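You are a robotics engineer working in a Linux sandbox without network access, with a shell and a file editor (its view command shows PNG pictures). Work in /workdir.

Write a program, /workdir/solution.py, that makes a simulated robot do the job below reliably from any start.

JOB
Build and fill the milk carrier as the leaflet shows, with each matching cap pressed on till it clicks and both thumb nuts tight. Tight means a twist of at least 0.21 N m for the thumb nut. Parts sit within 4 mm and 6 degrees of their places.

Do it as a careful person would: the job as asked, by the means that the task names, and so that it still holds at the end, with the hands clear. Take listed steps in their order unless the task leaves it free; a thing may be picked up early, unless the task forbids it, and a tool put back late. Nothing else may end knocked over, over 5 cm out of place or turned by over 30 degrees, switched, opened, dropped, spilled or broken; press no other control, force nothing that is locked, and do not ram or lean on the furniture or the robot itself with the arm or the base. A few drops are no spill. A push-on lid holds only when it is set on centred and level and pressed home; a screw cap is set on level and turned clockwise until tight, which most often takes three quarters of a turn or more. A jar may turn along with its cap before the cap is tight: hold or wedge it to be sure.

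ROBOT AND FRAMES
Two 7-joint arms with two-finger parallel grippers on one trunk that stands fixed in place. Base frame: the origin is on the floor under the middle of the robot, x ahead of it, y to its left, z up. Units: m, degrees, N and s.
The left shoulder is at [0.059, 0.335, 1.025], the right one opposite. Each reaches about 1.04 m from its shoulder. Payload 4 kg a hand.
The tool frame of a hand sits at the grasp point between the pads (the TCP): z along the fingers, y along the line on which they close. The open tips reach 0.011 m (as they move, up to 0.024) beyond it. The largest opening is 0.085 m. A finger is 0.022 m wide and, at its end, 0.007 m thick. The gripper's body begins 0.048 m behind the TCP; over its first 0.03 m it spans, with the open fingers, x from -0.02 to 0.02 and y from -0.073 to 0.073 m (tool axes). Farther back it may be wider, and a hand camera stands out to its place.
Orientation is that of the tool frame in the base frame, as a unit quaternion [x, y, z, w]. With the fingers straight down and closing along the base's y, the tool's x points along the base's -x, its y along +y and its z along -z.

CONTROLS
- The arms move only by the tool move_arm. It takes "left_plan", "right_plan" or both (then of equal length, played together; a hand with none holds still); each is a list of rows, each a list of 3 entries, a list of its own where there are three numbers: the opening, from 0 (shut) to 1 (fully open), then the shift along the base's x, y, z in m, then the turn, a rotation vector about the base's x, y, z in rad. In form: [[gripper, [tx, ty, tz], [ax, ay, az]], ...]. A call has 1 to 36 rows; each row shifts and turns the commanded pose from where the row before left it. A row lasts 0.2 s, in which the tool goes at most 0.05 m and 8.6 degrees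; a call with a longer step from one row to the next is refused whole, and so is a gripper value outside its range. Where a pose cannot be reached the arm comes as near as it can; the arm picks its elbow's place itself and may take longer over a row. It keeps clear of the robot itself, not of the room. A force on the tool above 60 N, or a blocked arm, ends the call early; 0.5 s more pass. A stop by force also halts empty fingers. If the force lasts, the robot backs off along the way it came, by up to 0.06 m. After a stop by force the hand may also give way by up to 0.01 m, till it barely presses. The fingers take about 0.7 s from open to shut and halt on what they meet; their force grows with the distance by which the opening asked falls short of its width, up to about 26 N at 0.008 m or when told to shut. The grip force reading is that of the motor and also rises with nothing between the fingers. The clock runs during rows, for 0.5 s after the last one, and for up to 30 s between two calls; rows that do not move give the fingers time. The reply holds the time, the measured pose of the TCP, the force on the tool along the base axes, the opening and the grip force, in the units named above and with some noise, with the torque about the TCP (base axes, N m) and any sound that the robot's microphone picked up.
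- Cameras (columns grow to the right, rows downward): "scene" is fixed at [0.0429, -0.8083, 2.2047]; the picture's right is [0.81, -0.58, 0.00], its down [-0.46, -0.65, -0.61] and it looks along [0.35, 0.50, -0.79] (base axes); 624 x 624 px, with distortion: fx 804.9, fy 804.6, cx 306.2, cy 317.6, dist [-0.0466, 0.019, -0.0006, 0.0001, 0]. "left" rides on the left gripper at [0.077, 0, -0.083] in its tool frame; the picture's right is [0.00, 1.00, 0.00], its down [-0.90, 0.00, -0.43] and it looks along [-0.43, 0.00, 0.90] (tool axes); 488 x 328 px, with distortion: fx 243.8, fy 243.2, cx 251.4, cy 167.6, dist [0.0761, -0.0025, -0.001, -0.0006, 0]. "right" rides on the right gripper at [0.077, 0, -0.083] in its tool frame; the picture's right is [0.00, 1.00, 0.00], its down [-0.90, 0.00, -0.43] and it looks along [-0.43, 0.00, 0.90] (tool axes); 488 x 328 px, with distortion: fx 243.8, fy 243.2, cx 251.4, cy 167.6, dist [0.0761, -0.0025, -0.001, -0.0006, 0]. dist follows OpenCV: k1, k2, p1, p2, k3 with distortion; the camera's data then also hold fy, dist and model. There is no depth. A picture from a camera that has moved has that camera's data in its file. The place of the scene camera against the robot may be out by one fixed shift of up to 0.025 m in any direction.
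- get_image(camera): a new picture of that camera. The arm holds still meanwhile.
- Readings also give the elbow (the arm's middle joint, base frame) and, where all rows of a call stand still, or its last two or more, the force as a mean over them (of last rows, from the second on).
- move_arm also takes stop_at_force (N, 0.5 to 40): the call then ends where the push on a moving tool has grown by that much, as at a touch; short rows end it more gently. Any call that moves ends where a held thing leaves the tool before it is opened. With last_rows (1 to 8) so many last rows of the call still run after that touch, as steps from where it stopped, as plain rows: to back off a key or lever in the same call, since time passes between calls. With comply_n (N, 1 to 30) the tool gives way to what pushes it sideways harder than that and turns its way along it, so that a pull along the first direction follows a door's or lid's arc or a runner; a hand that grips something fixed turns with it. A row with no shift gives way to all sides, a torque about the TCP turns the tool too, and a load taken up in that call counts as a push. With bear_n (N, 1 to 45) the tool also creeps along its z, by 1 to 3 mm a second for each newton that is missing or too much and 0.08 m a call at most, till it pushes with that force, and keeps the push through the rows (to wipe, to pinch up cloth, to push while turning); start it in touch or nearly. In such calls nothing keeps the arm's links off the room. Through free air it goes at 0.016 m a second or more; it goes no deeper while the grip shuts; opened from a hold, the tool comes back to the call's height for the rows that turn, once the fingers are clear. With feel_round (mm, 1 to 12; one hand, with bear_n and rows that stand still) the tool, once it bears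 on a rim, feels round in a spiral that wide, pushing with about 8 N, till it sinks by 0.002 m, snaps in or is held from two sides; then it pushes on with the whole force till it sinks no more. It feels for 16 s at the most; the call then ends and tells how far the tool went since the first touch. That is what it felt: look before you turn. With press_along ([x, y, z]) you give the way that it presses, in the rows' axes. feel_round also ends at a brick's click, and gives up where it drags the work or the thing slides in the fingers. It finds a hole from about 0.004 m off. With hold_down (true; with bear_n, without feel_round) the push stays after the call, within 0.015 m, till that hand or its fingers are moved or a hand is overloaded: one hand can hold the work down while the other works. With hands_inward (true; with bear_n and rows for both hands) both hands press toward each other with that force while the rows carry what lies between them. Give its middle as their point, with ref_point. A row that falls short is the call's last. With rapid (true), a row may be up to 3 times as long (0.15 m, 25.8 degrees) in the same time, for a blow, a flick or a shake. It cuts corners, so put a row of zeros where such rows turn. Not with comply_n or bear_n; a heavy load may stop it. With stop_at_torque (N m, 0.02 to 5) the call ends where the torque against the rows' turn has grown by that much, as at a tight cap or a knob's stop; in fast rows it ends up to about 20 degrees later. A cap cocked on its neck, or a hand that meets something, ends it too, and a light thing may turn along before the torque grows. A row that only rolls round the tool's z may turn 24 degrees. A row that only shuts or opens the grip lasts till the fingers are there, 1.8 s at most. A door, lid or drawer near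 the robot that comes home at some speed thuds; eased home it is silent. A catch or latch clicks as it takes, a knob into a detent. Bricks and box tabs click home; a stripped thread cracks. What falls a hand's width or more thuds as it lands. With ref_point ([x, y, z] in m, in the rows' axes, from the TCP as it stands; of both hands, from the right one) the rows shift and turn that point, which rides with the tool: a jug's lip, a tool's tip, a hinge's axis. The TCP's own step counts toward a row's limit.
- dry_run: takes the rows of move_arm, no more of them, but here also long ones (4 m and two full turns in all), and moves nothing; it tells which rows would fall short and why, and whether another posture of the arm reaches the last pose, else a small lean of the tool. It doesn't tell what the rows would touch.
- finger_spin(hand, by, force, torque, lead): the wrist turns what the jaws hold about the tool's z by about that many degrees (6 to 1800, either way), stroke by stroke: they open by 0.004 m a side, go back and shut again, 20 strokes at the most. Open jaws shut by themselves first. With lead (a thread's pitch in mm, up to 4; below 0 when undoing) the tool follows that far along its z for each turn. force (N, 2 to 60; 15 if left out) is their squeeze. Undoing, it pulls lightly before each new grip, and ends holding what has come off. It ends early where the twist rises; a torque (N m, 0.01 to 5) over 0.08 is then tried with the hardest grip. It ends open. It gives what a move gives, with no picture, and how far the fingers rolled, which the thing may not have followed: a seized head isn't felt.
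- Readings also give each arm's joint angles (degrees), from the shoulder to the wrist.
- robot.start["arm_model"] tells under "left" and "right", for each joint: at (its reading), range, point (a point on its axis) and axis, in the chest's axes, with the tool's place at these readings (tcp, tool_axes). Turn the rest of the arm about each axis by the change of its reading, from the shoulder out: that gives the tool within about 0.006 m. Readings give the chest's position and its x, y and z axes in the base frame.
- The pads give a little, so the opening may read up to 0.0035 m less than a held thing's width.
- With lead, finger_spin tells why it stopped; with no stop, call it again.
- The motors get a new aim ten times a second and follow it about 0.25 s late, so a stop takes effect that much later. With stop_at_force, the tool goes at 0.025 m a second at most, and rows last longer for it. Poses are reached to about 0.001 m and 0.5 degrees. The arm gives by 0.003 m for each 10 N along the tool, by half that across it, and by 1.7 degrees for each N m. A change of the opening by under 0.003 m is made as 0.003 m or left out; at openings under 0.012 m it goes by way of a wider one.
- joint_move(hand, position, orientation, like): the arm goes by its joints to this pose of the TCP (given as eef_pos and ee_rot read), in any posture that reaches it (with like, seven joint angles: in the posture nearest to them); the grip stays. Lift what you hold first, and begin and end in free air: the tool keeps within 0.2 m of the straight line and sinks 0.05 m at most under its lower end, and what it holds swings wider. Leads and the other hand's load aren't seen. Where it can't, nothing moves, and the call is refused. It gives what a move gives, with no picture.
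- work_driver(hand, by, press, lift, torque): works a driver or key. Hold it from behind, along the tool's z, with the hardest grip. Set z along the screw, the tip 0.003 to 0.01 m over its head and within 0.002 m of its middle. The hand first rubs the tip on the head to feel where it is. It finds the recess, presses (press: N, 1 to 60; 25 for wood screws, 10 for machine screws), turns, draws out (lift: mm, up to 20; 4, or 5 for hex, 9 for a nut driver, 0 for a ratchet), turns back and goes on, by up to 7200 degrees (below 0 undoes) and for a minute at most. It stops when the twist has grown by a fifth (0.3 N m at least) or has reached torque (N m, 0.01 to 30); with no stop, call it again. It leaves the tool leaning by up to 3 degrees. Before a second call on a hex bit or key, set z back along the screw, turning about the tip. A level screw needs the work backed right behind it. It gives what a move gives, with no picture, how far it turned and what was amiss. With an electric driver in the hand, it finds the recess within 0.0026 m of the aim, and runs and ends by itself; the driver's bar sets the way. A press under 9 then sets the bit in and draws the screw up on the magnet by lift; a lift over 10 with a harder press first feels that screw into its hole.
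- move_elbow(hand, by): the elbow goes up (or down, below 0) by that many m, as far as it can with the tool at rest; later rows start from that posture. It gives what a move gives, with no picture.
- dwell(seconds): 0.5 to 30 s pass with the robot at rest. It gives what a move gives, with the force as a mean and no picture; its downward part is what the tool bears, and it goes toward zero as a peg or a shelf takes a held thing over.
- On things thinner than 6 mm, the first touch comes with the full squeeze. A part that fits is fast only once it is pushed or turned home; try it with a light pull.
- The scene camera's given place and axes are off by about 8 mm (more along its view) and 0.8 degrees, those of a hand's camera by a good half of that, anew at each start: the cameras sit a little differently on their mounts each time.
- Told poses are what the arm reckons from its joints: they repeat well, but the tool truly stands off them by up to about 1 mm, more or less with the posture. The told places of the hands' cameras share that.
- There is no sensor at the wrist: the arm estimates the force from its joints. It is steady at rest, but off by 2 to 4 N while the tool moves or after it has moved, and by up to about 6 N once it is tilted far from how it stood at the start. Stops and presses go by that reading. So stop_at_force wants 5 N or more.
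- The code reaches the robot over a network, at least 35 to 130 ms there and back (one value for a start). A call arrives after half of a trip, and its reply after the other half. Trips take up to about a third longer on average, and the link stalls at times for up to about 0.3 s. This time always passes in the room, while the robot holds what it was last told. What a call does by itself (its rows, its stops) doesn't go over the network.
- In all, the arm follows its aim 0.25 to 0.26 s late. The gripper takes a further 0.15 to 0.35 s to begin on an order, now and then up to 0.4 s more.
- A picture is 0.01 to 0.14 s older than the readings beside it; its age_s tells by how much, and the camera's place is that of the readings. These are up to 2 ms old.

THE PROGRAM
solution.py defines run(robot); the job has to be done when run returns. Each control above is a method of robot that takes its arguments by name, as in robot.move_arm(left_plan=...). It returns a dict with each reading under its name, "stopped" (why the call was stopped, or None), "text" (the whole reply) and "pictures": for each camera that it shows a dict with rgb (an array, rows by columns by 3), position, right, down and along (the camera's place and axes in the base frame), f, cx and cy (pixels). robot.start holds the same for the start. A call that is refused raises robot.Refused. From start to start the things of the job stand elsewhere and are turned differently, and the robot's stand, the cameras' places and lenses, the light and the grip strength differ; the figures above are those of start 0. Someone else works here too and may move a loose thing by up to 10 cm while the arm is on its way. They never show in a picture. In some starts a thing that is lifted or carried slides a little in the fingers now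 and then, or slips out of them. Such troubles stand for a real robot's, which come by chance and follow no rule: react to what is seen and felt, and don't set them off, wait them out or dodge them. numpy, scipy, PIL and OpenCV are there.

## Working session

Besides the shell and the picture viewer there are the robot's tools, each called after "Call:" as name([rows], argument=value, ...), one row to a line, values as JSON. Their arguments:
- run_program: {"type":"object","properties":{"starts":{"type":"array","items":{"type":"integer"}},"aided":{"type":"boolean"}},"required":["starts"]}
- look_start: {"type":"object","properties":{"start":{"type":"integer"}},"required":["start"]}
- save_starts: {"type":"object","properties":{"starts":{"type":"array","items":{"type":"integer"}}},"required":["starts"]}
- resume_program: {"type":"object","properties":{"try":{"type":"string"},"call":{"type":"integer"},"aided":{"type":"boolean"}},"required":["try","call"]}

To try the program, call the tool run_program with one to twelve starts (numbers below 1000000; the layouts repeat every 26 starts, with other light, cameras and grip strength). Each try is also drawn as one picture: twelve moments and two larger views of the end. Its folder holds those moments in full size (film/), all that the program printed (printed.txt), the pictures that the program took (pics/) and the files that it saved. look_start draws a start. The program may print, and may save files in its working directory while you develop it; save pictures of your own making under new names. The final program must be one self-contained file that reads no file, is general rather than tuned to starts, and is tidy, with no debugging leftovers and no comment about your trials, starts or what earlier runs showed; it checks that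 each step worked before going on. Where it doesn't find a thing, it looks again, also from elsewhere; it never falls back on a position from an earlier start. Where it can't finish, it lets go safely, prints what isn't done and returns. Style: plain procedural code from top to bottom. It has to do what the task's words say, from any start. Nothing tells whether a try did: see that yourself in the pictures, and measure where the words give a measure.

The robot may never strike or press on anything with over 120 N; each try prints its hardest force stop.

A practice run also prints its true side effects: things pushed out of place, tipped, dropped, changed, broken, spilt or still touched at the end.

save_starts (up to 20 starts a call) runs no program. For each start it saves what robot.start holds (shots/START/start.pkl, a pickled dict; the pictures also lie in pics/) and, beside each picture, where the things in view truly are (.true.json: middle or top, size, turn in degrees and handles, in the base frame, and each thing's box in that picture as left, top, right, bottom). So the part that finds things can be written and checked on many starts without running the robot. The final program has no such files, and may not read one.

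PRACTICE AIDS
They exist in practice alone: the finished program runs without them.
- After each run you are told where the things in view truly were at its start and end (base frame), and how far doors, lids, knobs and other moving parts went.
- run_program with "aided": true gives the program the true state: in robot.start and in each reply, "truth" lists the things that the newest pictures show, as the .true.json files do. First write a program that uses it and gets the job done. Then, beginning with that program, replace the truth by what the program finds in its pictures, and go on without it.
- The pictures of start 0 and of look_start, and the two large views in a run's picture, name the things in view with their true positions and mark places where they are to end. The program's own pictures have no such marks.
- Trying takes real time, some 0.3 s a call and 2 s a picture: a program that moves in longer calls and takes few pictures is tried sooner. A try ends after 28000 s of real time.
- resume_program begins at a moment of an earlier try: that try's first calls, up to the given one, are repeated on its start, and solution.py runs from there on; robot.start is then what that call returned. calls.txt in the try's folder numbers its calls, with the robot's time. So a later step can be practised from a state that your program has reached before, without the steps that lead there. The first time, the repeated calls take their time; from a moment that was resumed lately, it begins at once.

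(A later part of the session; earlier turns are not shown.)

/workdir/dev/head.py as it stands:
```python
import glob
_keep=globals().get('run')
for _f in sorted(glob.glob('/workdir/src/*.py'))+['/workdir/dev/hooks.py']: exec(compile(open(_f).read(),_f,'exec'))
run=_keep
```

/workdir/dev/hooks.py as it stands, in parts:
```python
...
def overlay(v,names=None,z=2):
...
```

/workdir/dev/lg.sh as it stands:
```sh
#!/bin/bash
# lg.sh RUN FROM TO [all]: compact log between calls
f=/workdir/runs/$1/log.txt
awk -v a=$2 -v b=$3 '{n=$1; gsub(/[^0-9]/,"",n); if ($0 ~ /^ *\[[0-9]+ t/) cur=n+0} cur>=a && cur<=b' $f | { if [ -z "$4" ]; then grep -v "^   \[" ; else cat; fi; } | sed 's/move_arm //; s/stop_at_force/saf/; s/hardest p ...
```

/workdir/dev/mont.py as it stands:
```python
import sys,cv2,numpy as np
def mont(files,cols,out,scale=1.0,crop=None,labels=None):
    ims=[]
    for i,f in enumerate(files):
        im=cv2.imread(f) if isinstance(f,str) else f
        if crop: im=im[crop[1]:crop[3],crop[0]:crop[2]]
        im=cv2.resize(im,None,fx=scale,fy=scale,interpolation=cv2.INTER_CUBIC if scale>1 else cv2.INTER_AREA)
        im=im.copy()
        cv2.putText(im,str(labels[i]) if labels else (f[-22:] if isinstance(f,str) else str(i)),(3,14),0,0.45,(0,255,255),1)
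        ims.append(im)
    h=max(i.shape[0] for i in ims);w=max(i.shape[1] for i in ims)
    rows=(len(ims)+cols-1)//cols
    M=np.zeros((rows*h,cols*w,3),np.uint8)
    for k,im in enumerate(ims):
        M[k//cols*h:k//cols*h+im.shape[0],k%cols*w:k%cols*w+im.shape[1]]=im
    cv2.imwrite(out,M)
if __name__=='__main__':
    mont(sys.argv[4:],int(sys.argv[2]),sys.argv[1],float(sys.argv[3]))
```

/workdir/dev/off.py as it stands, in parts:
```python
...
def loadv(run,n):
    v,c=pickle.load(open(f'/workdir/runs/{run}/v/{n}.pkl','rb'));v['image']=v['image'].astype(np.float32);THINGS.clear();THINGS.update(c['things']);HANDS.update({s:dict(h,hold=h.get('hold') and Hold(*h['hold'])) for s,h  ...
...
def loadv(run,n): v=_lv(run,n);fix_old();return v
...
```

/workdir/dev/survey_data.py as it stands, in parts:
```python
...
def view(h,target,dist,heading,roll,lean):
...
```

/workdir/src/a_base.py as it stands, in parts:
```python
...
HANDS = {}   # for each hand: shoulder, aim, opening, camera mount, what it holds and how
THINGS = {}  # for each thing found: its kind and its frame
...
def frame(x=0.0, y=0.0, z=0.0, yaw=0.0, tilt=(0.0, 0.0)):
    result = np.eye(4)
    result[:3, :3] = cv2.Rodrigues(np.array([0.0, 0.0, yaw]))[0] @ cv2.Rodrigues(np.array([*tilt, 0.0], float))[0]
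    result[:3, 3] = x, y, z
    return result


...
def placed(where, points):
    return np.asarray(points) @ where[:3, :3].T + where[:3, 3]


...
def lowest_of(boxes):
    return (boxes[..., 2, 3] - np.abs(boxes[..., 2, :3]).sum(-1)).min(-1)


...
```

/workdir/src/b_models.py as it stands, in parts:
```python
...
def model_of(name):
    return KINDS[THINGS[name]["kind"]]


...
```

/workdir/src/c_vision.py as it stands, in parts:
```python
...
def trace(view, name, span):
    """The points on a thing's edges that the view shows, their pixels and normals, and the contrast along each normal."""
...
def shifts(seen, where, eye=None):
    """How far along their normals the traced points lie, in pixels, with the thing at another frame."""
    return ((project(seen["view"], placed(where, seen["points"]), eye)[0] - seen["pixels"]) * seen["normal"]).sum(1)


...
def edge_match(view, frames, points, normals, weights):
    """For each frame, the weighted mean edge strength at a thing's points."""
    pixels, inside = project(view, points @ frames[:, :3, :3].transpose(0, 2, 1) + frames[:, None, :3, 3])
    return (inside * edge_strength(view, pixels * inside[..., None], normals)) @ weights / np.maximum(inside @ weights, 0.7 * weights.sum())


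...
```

```bash
cd /workdir && dev/lg.sh 034_start132 112 135 a; echo ...; dev/lg.sh 034_start132 192 220 a; echo; dev/lg.sh 034_start133 138 160 a; cat dev/show.py
```

```text
   [112 t221] left 5 {'saf': 20} pos[662.9,330.5,939.2] F[1.7,1.9,-2.9] op10 j[1,36,2,76,-1,56,-1]   
[112 t221 p31] took True
   [113 t225] left 6 {} pos[662.6,330.7,1019.2] F[0.3,1.7,-4.4] op10 j[1,33,2,67,-1,68,-1]   
   [114 t227] left 6 {} pos[662.3,330.5,1113.6] F[-0.1,0.9,-3.5] op10 j[1,33,2,51,-1,85,-1]   
   [115 t228] left 6 {} pos[656.6,301.2,1178.7] F[1.5,0.9,-1.5] op10 j[4,35,3,35,-1,99,-4]   
   [116 t230] left 7 {} pos[636.2,192.1,1178.6] F[0.6,1.4,-3.3] op10 j[16,34,3,36,2,98,-16]   
   [117 t234] left 11 {} pos[603.3,24.2,1179.4] F[0.9,1,-3.5] op10 j[36,36,5,35,8,94,-34]   
   [118 t238] left 18 {} pos[572.3,-135.2,1059.9] F[-0.2,1.3,-2.8] op10 j[52,46,6,38,12,82,-52]   
   [119 t240] left 7 {} pos[572.6,-139.3,967.3] F[1,1.7,-2.3] op10 j[47,53,3,38,7,81,-50]   
[120 t240 p32] align floor [32] 0.003 share 1.00 d [0.5,0.7,0] rot[0,0,0]
   [121 t241] left 1 {'saf': 8} pos[572.4,-139.2,968.5] F[1,1.5,-3.1] op10 j[47,53,3,38,7,81,-50]   
   [122 t242] left 1 {'saf': 8} pos[572.9,-138.3,968] F[0.2,1.6,-2.9] op10 j[47,53,3,38,7,81,-50]   
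[122 t242 p32] steered [0.3,-0.1,-0.1] rot[0,-0.2,-0.1]
   [123 t244] left 15 {'saf': 8} pos[573.4,-138.8,944.8] F[2.4,0.9,1.2] op10 j[47,53,3,42,7,77,-50]  stopped in row 9 
[123 t244 p32] part [0.8,-71.6,31.7] rot[0,-0.2,0.1]
[124 t244 p33] SLID end board 2 [28.6,0,-10.4] rot[0,-10,0] grounded
   [125 t246] left 3 {} pos[572.8,-138.6,958.6] F[-1.5,2.6,-4.2] op10 j[47,53,3,40,7,79,-50]   
   [126 t248] left 6 {'saf': 8} pos[574.6,-154.8,959.3] F[0.6,0.9,-1.4] op10 j[44,70,2,2,1,106,-47]   
[127 t248 p34] align floor [34] 0.003 share 0.99 d [-0.3,0.3,0] rot[0,0,0]
   [128 t249] left 1 {'saf': 8} pos[573.6,-155.7,958.2] F[-0.5,1.7,-1.4] op10 j[44,69,2,4,1,105,-47]   
[128 t249 p34] steered [2.3,1.7,-0.9] rot[-0.2,-1.4,0]
   [129 t251] left 9 {'saf': 8} pos[573.4,-155.3,954.8] F[0.8,0.8,-1] op10 j[44,67,2,9,1,101,-47]  stopped in row 5 
[129 t251 p34] part [2.8,1.8,23.8] rot[-0.3,-1.6,0]
   [130 t252] left 1 {} pos[573.9,-154.5,957.1] F[0.9,0.6,-2.2] op10 j[44,67,1,8,1,102,-47]   
   [131 t253] left 1 {'saf': 8} pos[573.2,-155.5,957.6] F[0.1,0.2,-3.1] op10 j[44,70,1,3,0,105,-47]   
   [132 t256] left 1 {'saf': 8} pos[573.4,-155.5,957.1] F[0.7,-0.7,-3.2] op10 j[44,70,2,2,0,106,-47]   
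   [133 t257] left 1 {'saf': 8} pos[573.6,-155.4,956.4] F[0.7,-0.8,-3.2] op10 j[44,70,2,2,0,106,-47]   
[133 t257 p34] steered [0.5,1,-0.9] rot[-0.5,-0.8,0]
   [134 t258] left 8 {'saf': 14} pos[572.9,-155.4,955.1] F[-0.2,1,-0.4] op10 j[44,66,3,12,-1,100,-47]  stopped in row 5 
[134 t258 p34] part [1.2,0,23.9] rot[-0.9,-1.3,0]
   [135 t259] left 1 {} pos[573.6,-154.6,957.3] F[0.3,1.9,-2.9] op10 j[44,70,4,2,-2,106,-47]   
...
   [192 t334] left 2 {'saf': 8} pos[572.4,-154.5,958] F[2.2,1.5,-3.3] op10 j[45,69,43,2,-41,107,-46]   
[192 t334 p34] steered [-1.3,-0.4,0.6] rot[-0.5,-0.6,-0.1]
   [193 t335] left 8 {'saf': 8} pos[572.7,-153.7,954.7] F[0.1,1.1,-2.1] op10 j[47,68,44,8,-40,104,-44]  stopped in row 4 
[193 t335 p34] part [-1.3,2.8,23] rot[-0.5,-0.5,0]
   [194 t336] left 1 {} pos[572.7,-153.5,956.9] F[2,1.6,-1.3] op10 j[46,68,44,6,-41,105,-45]   
   [195 t337] left 2 {'saf': 8} pos[572.9,-154.4,957.3] F[1.7,0.8,-1.8] op10 j[45,69,44,3,-42,106,-46]   
[195 t337 p34] steered [-1.2,4.1,-0.2] rot[-0.6,-0.5,0]
   [196 t338] left 8 {'saf': 8} pos[572.4,-154.3,954.2] F[2.1,1.9,-1.1] op10 j[48,67,46,10,-42,103,-43]  stopped in row 4 
[196 t338 p34] part [-0.6,2.2,22.7] rot[-0.5,-0.8,0]
[196 t338 p34] WITHDRAW
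   [197 t339] left 2 {'saf': 25} pos[572.5,-154.7,959.1] F[-0.4,2.3,-2.3] op10 j[45,69,45,2,-43,107,-46]   
   [198 t341] left 2 {'saf': 8} pos[572.4,-154.8,958.8] F[-0.7,1.8,-2.2] op10 j[45,69,45,2,-43,107,-46]   
   [199 t342] left 7 {'saf': 25} pos[570.9,-153.3,969.8] F[2.4,1,-3.6] op10 j[45,68,49,2,-46,108,-47]   
   [200 t345] left 6 {'saf': 8} pos[572.7,-136.5,985.5] F[0.2,0.8,-3] op10 j[44,67,57,2,-55,110,-46]   
   [201 t346] left 3 {} pos[572.7,-136.3,986.5] F[0.6,0.9,-2.8] op10 j[44,67,57,2,-55,110,-46]   
[202 t346 p35] align floor [35] 0.003 share 1.00 d [0.1,-0.2,0] rot[0,0,0]
   [203 t347] left 1 {'saf': 8} pos[572.7,-136.3,986.3] F[0.6,0.9,-2.9] op10 j[44,67,57,2,-55,110,-46]   
   [204 t348] left 1 {'saf': 8} pos[572.7,-136.3,986.3] F[0.6,0.9,-2.9] op10 j[44,67,57,2,-55,110,-46]   
   [205 t349] left 1 {'saf': 8} pos[572.7,-136.3,986.3] F[0.7,0.9,-2.8] op10 j[44,67,57,2,-55,110,-46]   
[205 t349 p35] steered [-1,0.9,-0.5] rot[-0.4,-0.2,0.1]
   [206 t352] left 15 {'saf': 8} pos[572.7,-136.6,954.3] F[0.5,0.9,0.4] op10 j[52,65,58,22,-51,100,-36]  stopped in row 11 
[206 t352 p35] part [-0.7,-70.4,22.6] rot[-0.4,-0.3,0.1]
[207 t352 p36] SLID end board 2 [-27,0,-2.1] rot[0,9,0] grounded
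   [208 t354] left 3 {} pos[572.9,-136.8,968.3] F[0.8,1.8,-3.1] op10 j[50,65,58,17,-51,103,-38]   
   [209 t356] left 7 {'saf': 8} pos[575.1,-159.5,959] F[0.7,2.3,-2.3] op10 j[60,63,62,31,-46,91,-35]   
[210 t356 p37] align floor [37] 0.003 share 0.99 d [0.2,-0.1,0] rot[0,0,0]
   [211 t358] left 1 {'saf': 8} pos[575.8,-157.2,958.5] F[1.8,1.9,-3.1] op10 j[60,63,62,32,-46,91,-35]   
   [212 t358] left 1 {'saf': 8} pos[574.8,-156.9,959.2] F[1.7,1.9,-3.4] op10 j[60,62,62,32,-46,91,-35]   
   [213 t359] left 1 {'saf': 8} pos[576,-157.1,958.2] F[1.2,3,-3.1] op10 j[60,63,62,32,-46,91,-35]   
   [214 t360] left 1 {'saf': 8} pos[575.2,-158.3,959] F[1.6,3.3,-4.2] op10 j[60,63,62,31,-46,91,-35]   
[214 t360 p37] steered [-0.2,-0.7,0.1] rot[-0.2,0,-0.2]
   [215 t363] left 9 {'saf': 8} pos[575.5,-157.9,931.4] F[1.3,1.6,1.4] op10 j[61,64,61,36,-46,87,-34]   
[215 t363 p37] part [0.2,0.7,0.5] rot[0.1,0,-0.1]
   [216 t364] left 5 {'saf': 10} pos[575.5,-158.6,931.2] F[0.7,3.1,-0.5] op10 j[62,64,61,36,-45,86,-34]  stopped in row 4 
[216 t364 p37] part [1.9,-0.4,0.6] rot[0,-0.6,-0.1]
   [217 t366] left 2 {} pos[575.1,-157.8,931.2] F[1.2,2.1,-0.3] op19.5 j[61,64,61,36,-46,87,-34]   
   [218 t367] left 5 {} pos[568,-157.7,970.4] F[1.3,0.3,-1.2] op19.5 j[60,62,60,31,-44,92,-36]   
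[219 t367 p38] align floor [38] 0.003 share 0.90 d [0.1,0.4,0] rot[0,0,0]
[219 t367 p38] align end board 2 [38] 0.003 share 0.82 d [0,0,0] rot[0,0,0]
[220 t368 p38] CHECKPOINT 220 seated end board
[220 t368 p38] SEAT end board [0,91,0] rot[0,0,180]
[220 t368 p38] TAKE end board 1 left 20.9 grip [32.7,0,157.6] rot[179.9,0,4.7] to [597.5,25.8,756] rot[0,0,-176.5]

   [138 t262] left 2 {} pos[656.5,291.4,915.6] F[-0.4,-2.2,-0.9] op10.1 j[-5,38,-13,79,9,52,2]   
   [139 t263] left 5 {'saf': 20} pos[657.4,291.4,940.2] F[-0.8,-1.6,-2.3] op10.1 j[-5,37,-13,77,8,56,2]   
[139 t263 p35] took True
   [140 t266] left 4 {} pos[662.3,280.7,985.2] F[0.7,-0.4,-3.3] op10.1 j[-4,35,-13,71,8,62,2]   
   [141 t268] left 5 {} pos[663.1,221.3,1014.2] F[0.5,-0.3,-3.2] op10.1 j[4,35,-12,66,9,68,-6]   
   [142 t270] left 7 {} pos[647.9,114.5,1002.5] F[-0.5,-1.8,-1.9] op10.1 j[17,38,-10,62,10,69,-21]   
   [143 t273] left 12 {} pos[672.4,-37.2,953.5] F[0.5,0,-2.8] op10.1 j[32,56,-5,36,12,79,-36]   
   [144 t275] left 11 {} pos[569.3,-142.8,968.6] F[0.7,0.3,-3.3] op10.1 j[45,54,-5,37,14,82,-53]   
[145 t275 p36] align floor [36] 0.003 share 0.99 d [-0.2,-0.4,0] rot[0,0,0]
[145 t275 p36] steered [-0.2,-0.1,0] rot[0.1,0,-0.2]
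   [146 t278] left 15 {'saf': 8} pos[569.3,-143.3,949.1] F[-0.3,-0.1,-0.7] op10.1 j[45,54,-5,41,14,78,-54]  stopped in row 8 
[146 t278 p36] part [0.3,-72.2,35.6] rot[-0.2,-0.2,-0.3]
[147 t278 p37] SLID end board 1 [-15.9,0,-18.3] rot[0,7,0] grounded
   [148 t280] left 3 {} pos[569.7,-142.1,962.6] F[0.3,-1.3,-1.7] op10.1 j[45,54,-5,39,14,81,-53]   
   [149 t282] left 6 {'saf': 8} pos[565.7,-162.7,955.1] F[-1,-1,-2.1] op10.1 j[50,52,-2,45,18,73,-59]   
[150 t282 p38] align floor [38] 0.003 share 1.00 d [0.6,0.1,0] rot[0,0,-0.1]
[150 t282 p38] steered [0,0,-0.6] rot[-0.1,-0.1,0]
   [151 t284] left 9 {'saf': 8} pos[566.8,-162.9,930.7] F[1.6,-2,4.6] op10.1 j[50,52,-2,48,18,69,-60]   
[151 t284 p38] part [1.9,-1.1,3.3] rot[-0.3,-0.4,0]
   [152 t286] left 5 {'saf': 10} pos[570.1,-163.8,928.8] F[-1,0.7,-0.3] op10.1 j[51,52,-1,49,18,67,-61]  stopped in row 5 
[152 t286 p38] part [8.2,-3,2.2] rot[-0.6,-1.4,0]
   [153 t287] left 2 {} pos[570.1,-163.8,928.8] F[-0.6,0.3,-0.8] op20.3 j[51,52,-1,49,18,67,-61]   
   [154 t289] left 5 {} pos[557.7,-164.7,966.6] F[-0.8,0.4,-0.8] op20.3 j[52,50,-1,47,18,72,-60]   
[155 t289 p39] align floor [39] 0.003 share 0.82 d [-0.5,0,0] rot[0,0,0]
[155 t289 p39] align end board 1 [39] 0.003 share 0.84 d [-0.4,-0.1,0] rot[0,0,0.2]
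[156 t290 p39] CHECKPOINT 156 seated end board
[156 t290 p39] SEAT end board [0,91,0] rot[0,0,180]
[156 t290 p39] TAKE end board 2 left 20.8 grip [32.7,0,157.6] rot[179.9,0,4.7] to [597.5,21.8,756] rot[0,0,-176]
   [157 t294] left 13 {} pos[709.2,243.7,1001] F[1,-0.7,-2.3] op32.5 j[5,47,-9,45,8,82,-2]   
   [158 t295] left 4 {} pos[739.9,323.7,955.4] F[0,0.3,-3.4] op32.5 j[-3,55,-9,35,7,86,9]   
   [159 t296] left 1 {} pos[739.8,323.4,956.7] F[0.2,0.6,-2.1] op32.5 j[-3,55,-9,35,6,86,9]   
[160 t296 p40] align rack [40] 0.003 share 0.79 d [-0.4,-0.1,0] rot[0,0,0.1]
# python show.py RUN z cols n1 n2 ... : overlays of stored views, each with the state stored at the next picture where the thing didn't move
import sys,os;run=os.path.abspath(sys.argv[1]);os.chdir('/tmp');sys.path.insert(0,'/workdir/dev')
exec(open('/workdir/dev/head.py').read())
from mont import mont
def loadv(n,run=run):
    v,c=pickle.load(open(f'{run}/v/{n}.pkl','rb'));v['image']=v['image'].astype(np.float32);THINGS.clear();THINGS.update(c['things']);HANDS.update(c['hands']);STATE.update(c['state']);STATE['reply']={};return v
if __name__=='__main__':
    z=float(sys.argv[2]);ns=sys.argv[4:]
    mont([overlay(loadv(int(n)),z=z) for n in ns],int(sys.argv[3]),'/tmp/m.png',1,labels=ns)
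```

```bash
cd /workdir && cat dev/off.py dev/raw.py; cat > /tmp/v1.py <<'E'
import sys
exec(open('/workdir/dev/off.py').read())
E
python3 dev/show.py runs/034_start132 1.6 2 32 33 34 36 37 38
```

```text
import sys,os;sys.path.insert(0,'/workdir/dev');os.chdir('/tmp')
exec(open('/workdir/dev/head.py').read())
from mont import mont
class R0: start={}
def ck(run,n): restore(R0,f'/workdir/runs/{run}/ck/{n}.pkl')
def loadv(run,n):
    v,c=pickle.load(open(f'/workdir/runs/{run}/v/{n}.pkl','rb'));v['image']=v['image'].astype(np.float32);THINGS.clear();THINGS.update(c['things']);HANDS.update({s:dict(h,hold=h.get('hold') and Hold(*h['hold'])) for s,h in c['hands'].items()});STATE.update(c['state']);STATE['reply']={};return v
def top(extra=(),s=900):
    T=np.linalg.inv(THINGS['table']['at']);im=np.full((int(.62*s),int(1.2*s),3),60,np.uint8)
    def draw(B,col):
        for b in B:
            c=(T@b@np.array(list(itertools.product((-1,1),(-1,1),(-1,1),(1,)))).T).T
            cv2.polylines(im,[cv2.convexHull(np.c_[-c[:,1]*s+20,(.6-c[:,0])*s].astype(np.int32))],True,col,1)
    for n,t in THINGS.items(): draw(boxes_of([n])[:4] if t['kind'] in LOOSE else boxes_of([n]),{'red':(0,0,255),'green':(0,255,0)}.get(t.get('paint'),(255,255,255)))
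    for B,col in extra: draw(B,col)
    return im
def fix_old():
    for t in THINGS.values(): t.setdefault('on','floor' if t.get('seated') else None);t.setdefault('doubts',0)
_lv=loadv
def loadv(run,n): v=_lv(run,n);fix_old();return v
_ck=ck
def ck(run,n): _ck(run,n);fix_old()
# raw.py zoom cols x0 x1 y0 y1 RUN/n ... : raw crops of stored views
import sys;a=sys.argv[1:];exec(open('/workdir/dev/off.py').read())
z=float(a[0]);x0,x1,y0,y1=map(int,a[2:6]);ims=[]
for s in a[6:]:
    r,n=s.split('/');v=loadv(r,int(n));ims.append(cv2.resize(np.clip(v['image'][y0:y1,x0:x1,::-1]*1.3,0,255).astype(np.uint8),None,fx=z,fy=z,interpolation=cv2.INTER_CUBIC))
mont(ims,int(a[1]),'/tmp/m.png',1,labels=[s.split('start')[1] for s in a[6:]])
```

View /tmp/m.png

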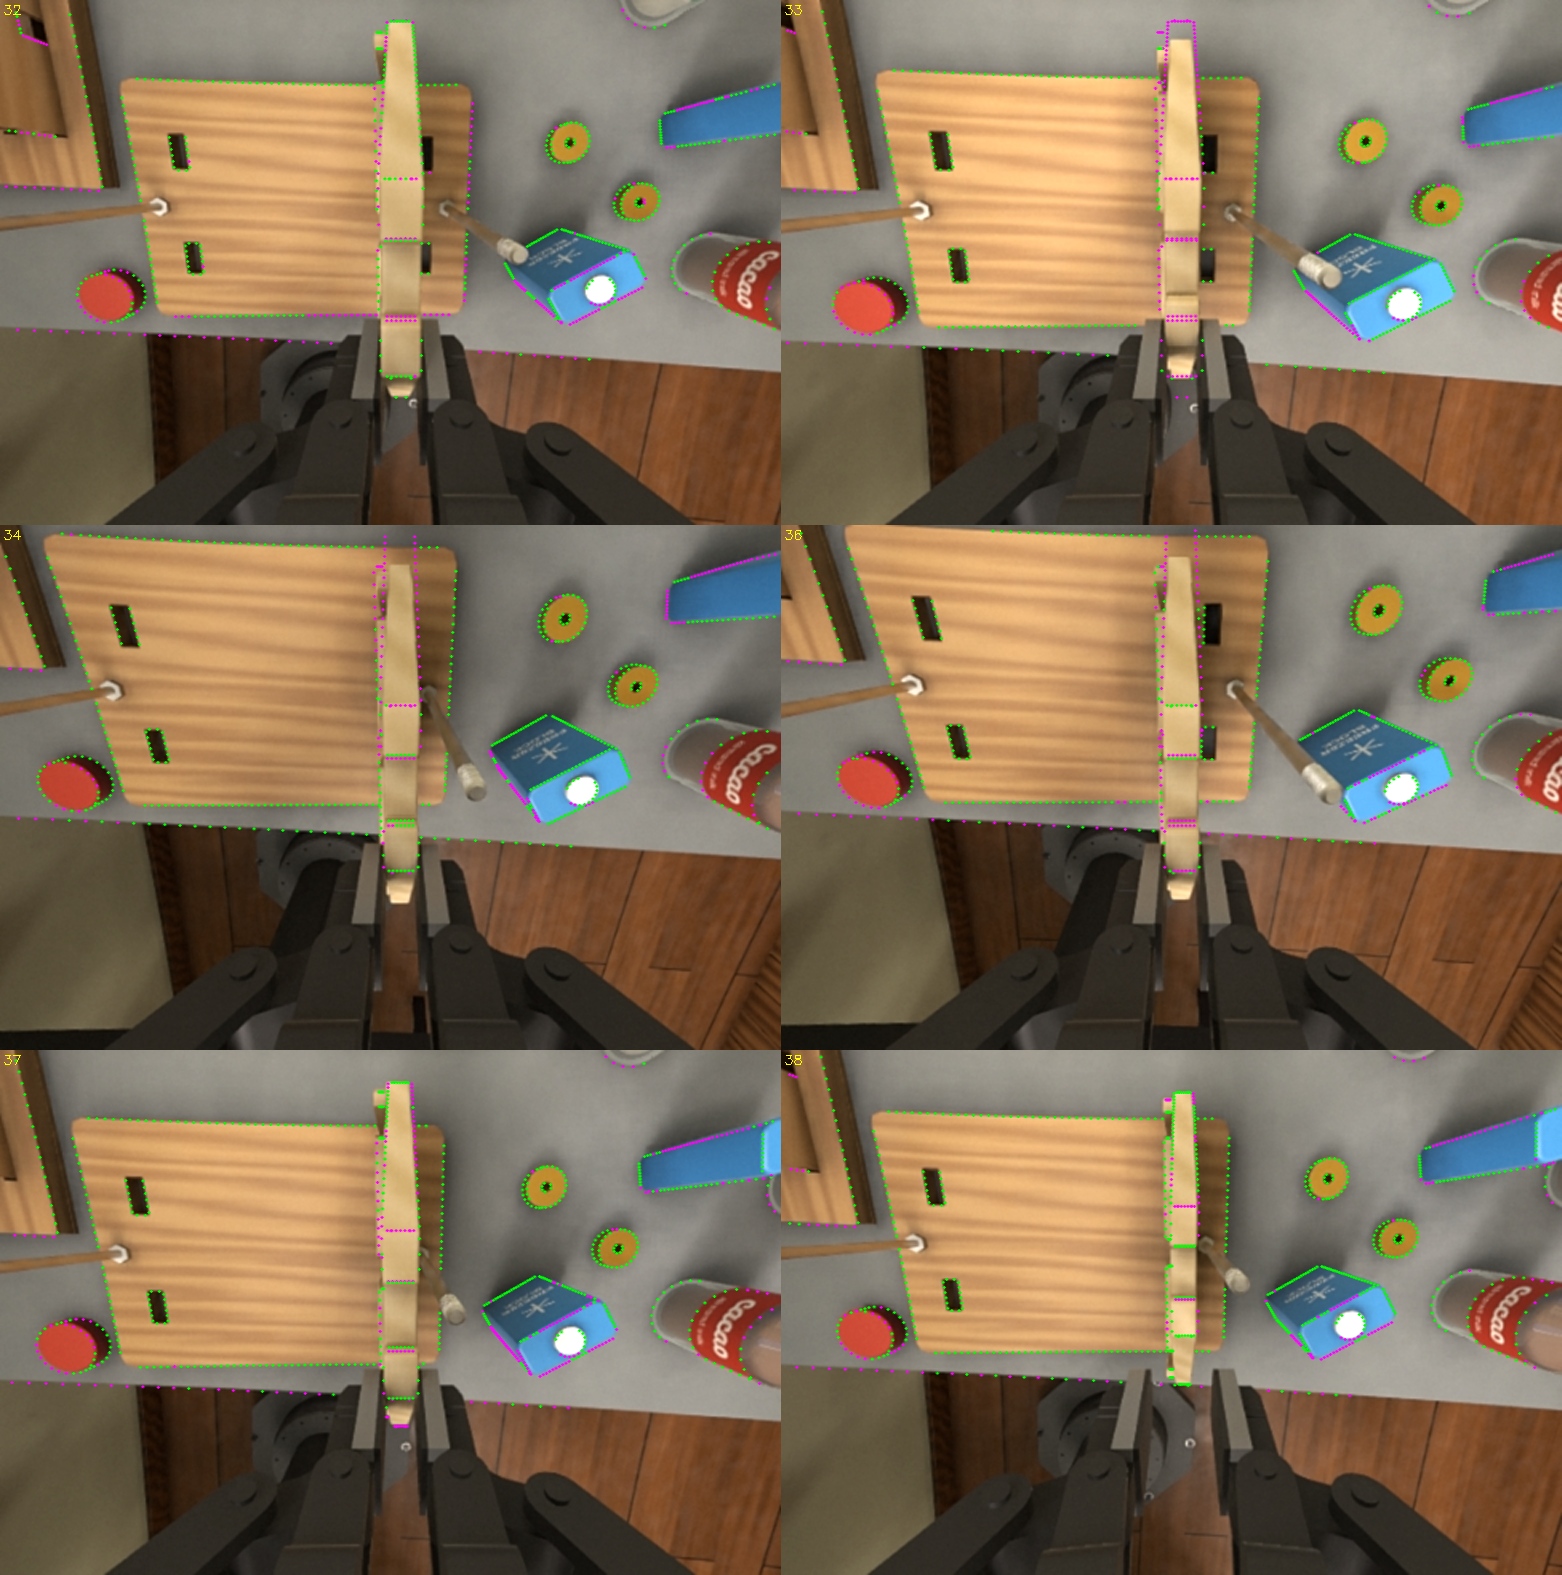

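```bash
cd /workdir && python3 dev/raw.py 3.6 6 215 285 0 260 034_start132/32 034_start132/33 034_start132/34 034_start132/35 034_start132/36 034_start132/37
```

```text
(no output)
```

View /tmp/m.png

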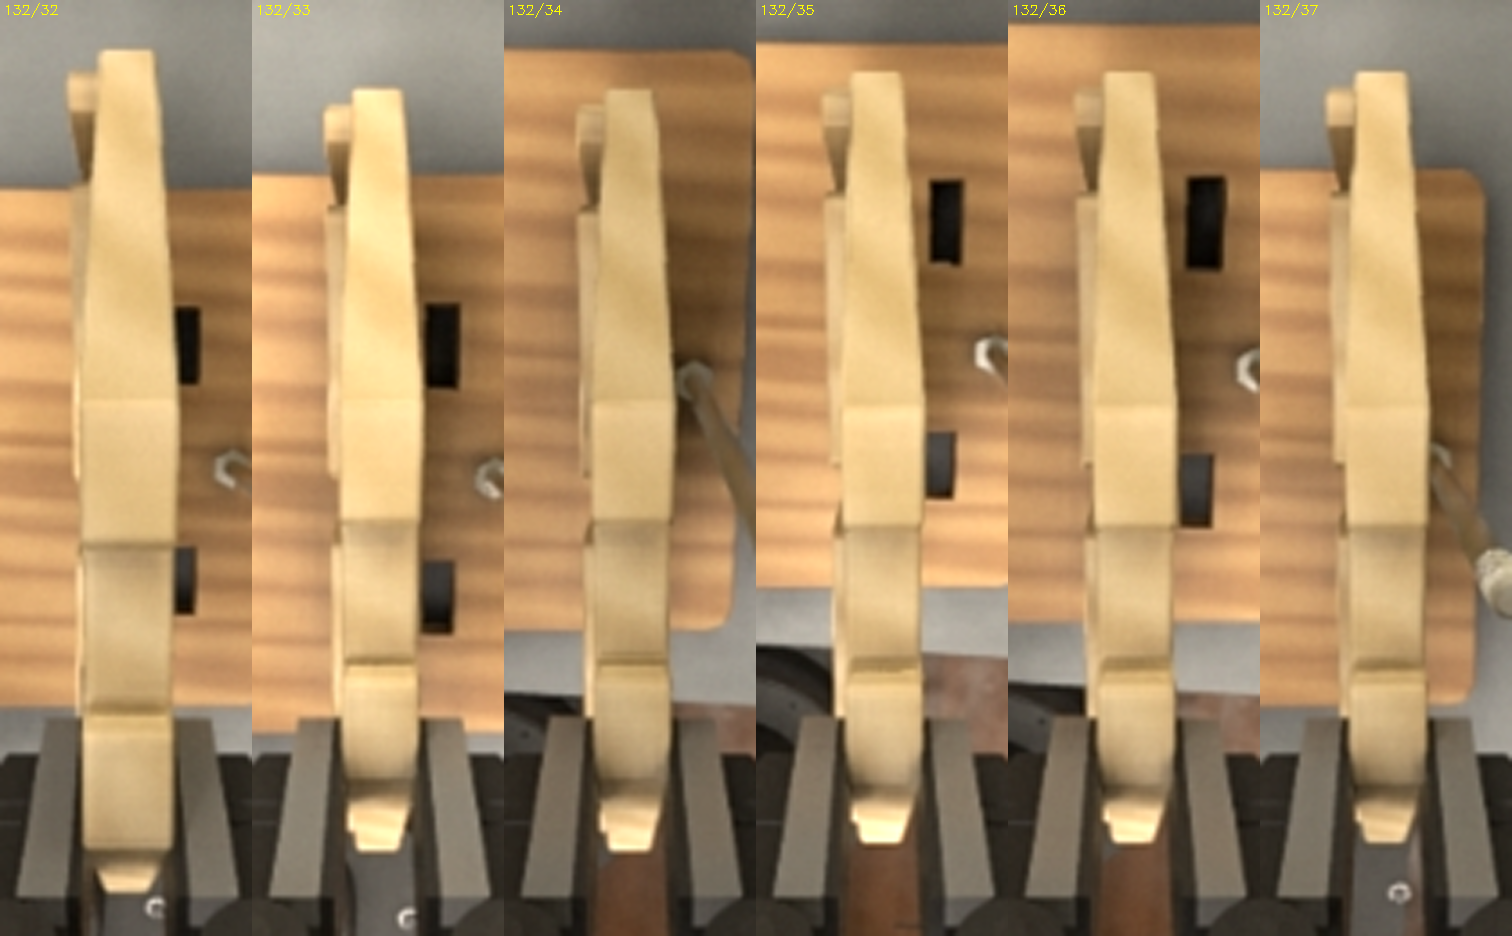

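```bash
cd /workdir && cat dev/head.py && cat > /tmp/sl.py <<'E'
import sys;A=sys.argv[1:]
exec(open('/workdir/dev/off.py').read())
ims=[]
for s in A:
    run,n=s.split('/');view=loadv(run,int(n));side=view['camera'];hand=HANDS[side];name=hand['holds'];ground=THINGS['floor']['at'][2,3]
    THINGS[name]['at']=view['tool']@hand['grip']
    seen=trace(dict(view,rim=-30),name,0.001)
    lever = max(0.03, 0.6 * np.linalg.norm(hand["grip"][:3, 3]))
    slips = np.array(list(itertools.product(np.arange(-6, 50) * 0.0005, np.arange(-0.25, 0.25, 0.0005 / lever), np.arange(-10, 11) * 0.0005)))
    steps = np.tile(np.eye(4), (len(slips), 1, 1))
    steps[:, :3, :3] = Rotation.from_rotvec(slips[:, 1:2] * [0, 1, 0]).as_matrix()
    steps[:, :3, 3] = slips[:, [2, 1, 0]] * [1, 0, 1] + [0, 0, 0.012] - 0.012 * steps[:, :3, 2]
    points = placed(hand["grip"], seen["points"])
    moves = np.array([shifts(seen, view["tool"] @ step @ hand["grip"]) for step in (frame(z=0.002), frame(tilt=(0, 0.002 / lever)))])
    weights = np.minimum(np.abs(moves).max(0) / 2, 1) ** 2 * (np.abs(seen["normal"][:, 1]) > 0.7)
    use = weights > 0.1
    print(s,use.sum(),np.unique((seen['points'][use][:,[0,2]]*1000).round(),axis=0,return_counts=True))
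    merit = np.concatenate([edge_match(view, view["tool"] @ some, points[use], seen["normal"][use], weights[use]) for some in np.array_split(steps, 100)])
    boxes = (view["tool"] @ steps @ hand["grip"])[:, None] @ model_of(name)["boxes"]
    low=lowest_of(boxes)-ground
    shown=[]
    for i in np.argsort(-merit):
        if all(np.abs((slips[i]-slips[j])*[1,lever,1]).max()>0.003 for j in shown):
            shown.append(i);print('  z%.1f rot%.1f x%.1f merit %.2f low %.1f'%(*(slips[i]*[1000,57.3,1000]),merit[i],low[i]*1000))
            if len(shown)>4:break
    THINGS[name]['at']=view['tool']@steps[shown[0]]@hand['grip'];ims.append(overlay(view,[name],z=3.6)[:940,215*36//10:285*36//10])
mont(ims,8,'/tmp/m.png',1,labels=A)
E
python3 /tmp/sl.py 034_start132/33 034_start132/36 034_start133/37 034_start133/42 034_start130/33
```

```text
import glob
_keep=globals().get('run')
for _f in sorted(glob.glob('/workdir/src/*.py'))+['/workdir/dev/hooks.py']: exec(compile(open(_f).read(),_f,'exec'))
run=_keep
034_start132/33 70 (array([[-83.,  79.],
       [-24., 165.],
       [-24., 166.],
       [-10., 160.],
       [-10., 163.],
       [ -8.,  71.],
       [ 10., 160.],
       [ 10., 163.],
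       [ 24., 165.],
       [ 24., 166.],
       [ 63.,  71.],
       [ 76.,  71.],
       [ 82.,  71.],
       [ 83.,  78.],
       [ 83.,  79.]]), array([2, 7, 2, 7, 7, 1, 7, 7, 7, 2, 4, 4, 4, 7, 2]))
  z18.5 rot-0.1 x-4.5 merit 0.72 low 0.5
  z21.5 rot0.2 x-5.0 merit 0.59 low -2.6
  z14.5 rot-1.0 x-3.0 merit 0.56 low 3.7
  z10.0 rot-1.9 x-2.0 merit 0.53 low 7.1
  z18.0 rot5.9 x-1.5 merit 0.51 low 0.5
034_start132/36 70 (array([[-63.,  71.],
       [-24., 165.],
       [-24., 166.],
       [-10., 160.],
       [-10., 163.],
       [ -8.,  71.],
       [  8.,  71.],
       [ 10., 160.],
       [ 10., 163.],
       [ 24., 165.],
       [ 24., 166.],
       [ 63.,  71.],
       [ 76.,  71.],
       [ 82.,  71.],
       [ 83.,  78.],
       [ 83.,  79.]]), array([1, 7, 2, 7, 7, 1, 1, 7, 7, 7, 2, 4, 4, 4, 7, 2]))
  z-0.5 rot-8.7 x-1.5 merit 0.59 low 0.5
  z3.0 rot5.4 x0.5 merit 0.57 low 6.3
  z8.0 rot7.3 x-2.0 merit 0.55 low 1.3
  z-1.0 rot5.2 x0.5 merit 0.54 low 10.3
  z5.5 rot-7.4 x-3.5 merit 0.54 low -4.2
034_start133/37 78 (array([[-83.,  78.],
       [-83.,  79.],
       [-82.,  71.],
       [-24., 165.],
       [-24., 166.],
       [-10., 160.],
       [-10., 163.],
       [ -8.,  71.],
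       [ 10., 160.],
       [ 10., 163.],
       [ 24., 165.],
       [ 24., 166.],
       [ 63.,  71.],
       [ 76.,  71.],
       [ 82.,  71.],
       [ 83.,  78.],
       [ 83.,  79.]]), array([7, 2, 1, 7, 2, 7, 7, 1, 7, 7, 7, 2, 4, 4, 4, 7, 2]))
  z17.0 rot11.5 x0.5 merit 0.63 low 7.4
  z16.5 rot6.8 x-1.5 merit 0.60 low 6.5
  z13.5 rot-5.2 x-5.0 merit 0.57 low 2.3
  z10.0 rot-3.5 x-2.0 merit 0.57 low 8.7
  z9.5 rot-6.4 x-3.0 merit 0.56 low 5.1
034_start133/42 72 (array([[-24., 165.],
       [-24., 166.],
       [-10., 160.],
       [-10., 163.],
       [  8.,  71.],
       [ 10., 163.],
       [ 24., 165.],
       [ 24., 166.],
       [ 63.,  71.],
       [ 76.,  71.],
       [ 82.,  71.],
       [ 83.,   0.],
       [ 83.,  78.],
       [ 83.,  79.]]), array([ 7,  2,  7,  7,  1,  7,  7,  2,  4,  4,  4, 11,  7,  2]))
  z2.5 rot4.8 x-4.5 merit 0.59 low -5.8
  z-1.0 rot4.8 x-4.0 merit 0.54 low -2.2
  z-2.5 rot10.3 x2.5 merit 0.52 low -7.1
  z-2.5 rot8.3 x4.5 merit 0.51 low -4.7
  z6.0 rot4.8 x-5.0 merit 0.49 low -9.3
034_start130/33 75 (array([[-83.,  79.],
       [-24., 165.],
       [-24., 166.],
       [-10., 160.],
       [-10., 163.],
       [ -8.,  71.],
       [  8.,  71.],
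       [ 10., 160.],
       [ 10., 163.],
       [ 24., 165.],
       [ 24., 166.],
       [ 63.,  71.],
       [ 76.,  71.],
       [ 82.,  71.],
       [ 83.,  78.],
       [ 83.,  79.]]), array([2, 7, 2, 7, 7, 3, 3, 7, 7, 7, 2, 4, 4, 4, 7, 2]))
  z5.5 rot1.4 x-2.0 merit 0.57 low -5.4
  z1.0 rot-0.1 x0.0 merit 0.56 low -0.2
  z-2.5 rot-0.7 x0.5 merit 0.52 low 2.7
  z9.0 rot2.6 x-3.5 merit 0.51 low -9.4
  z1.0 rot5.9 x3.0 merit 0.47 low -0.9
```

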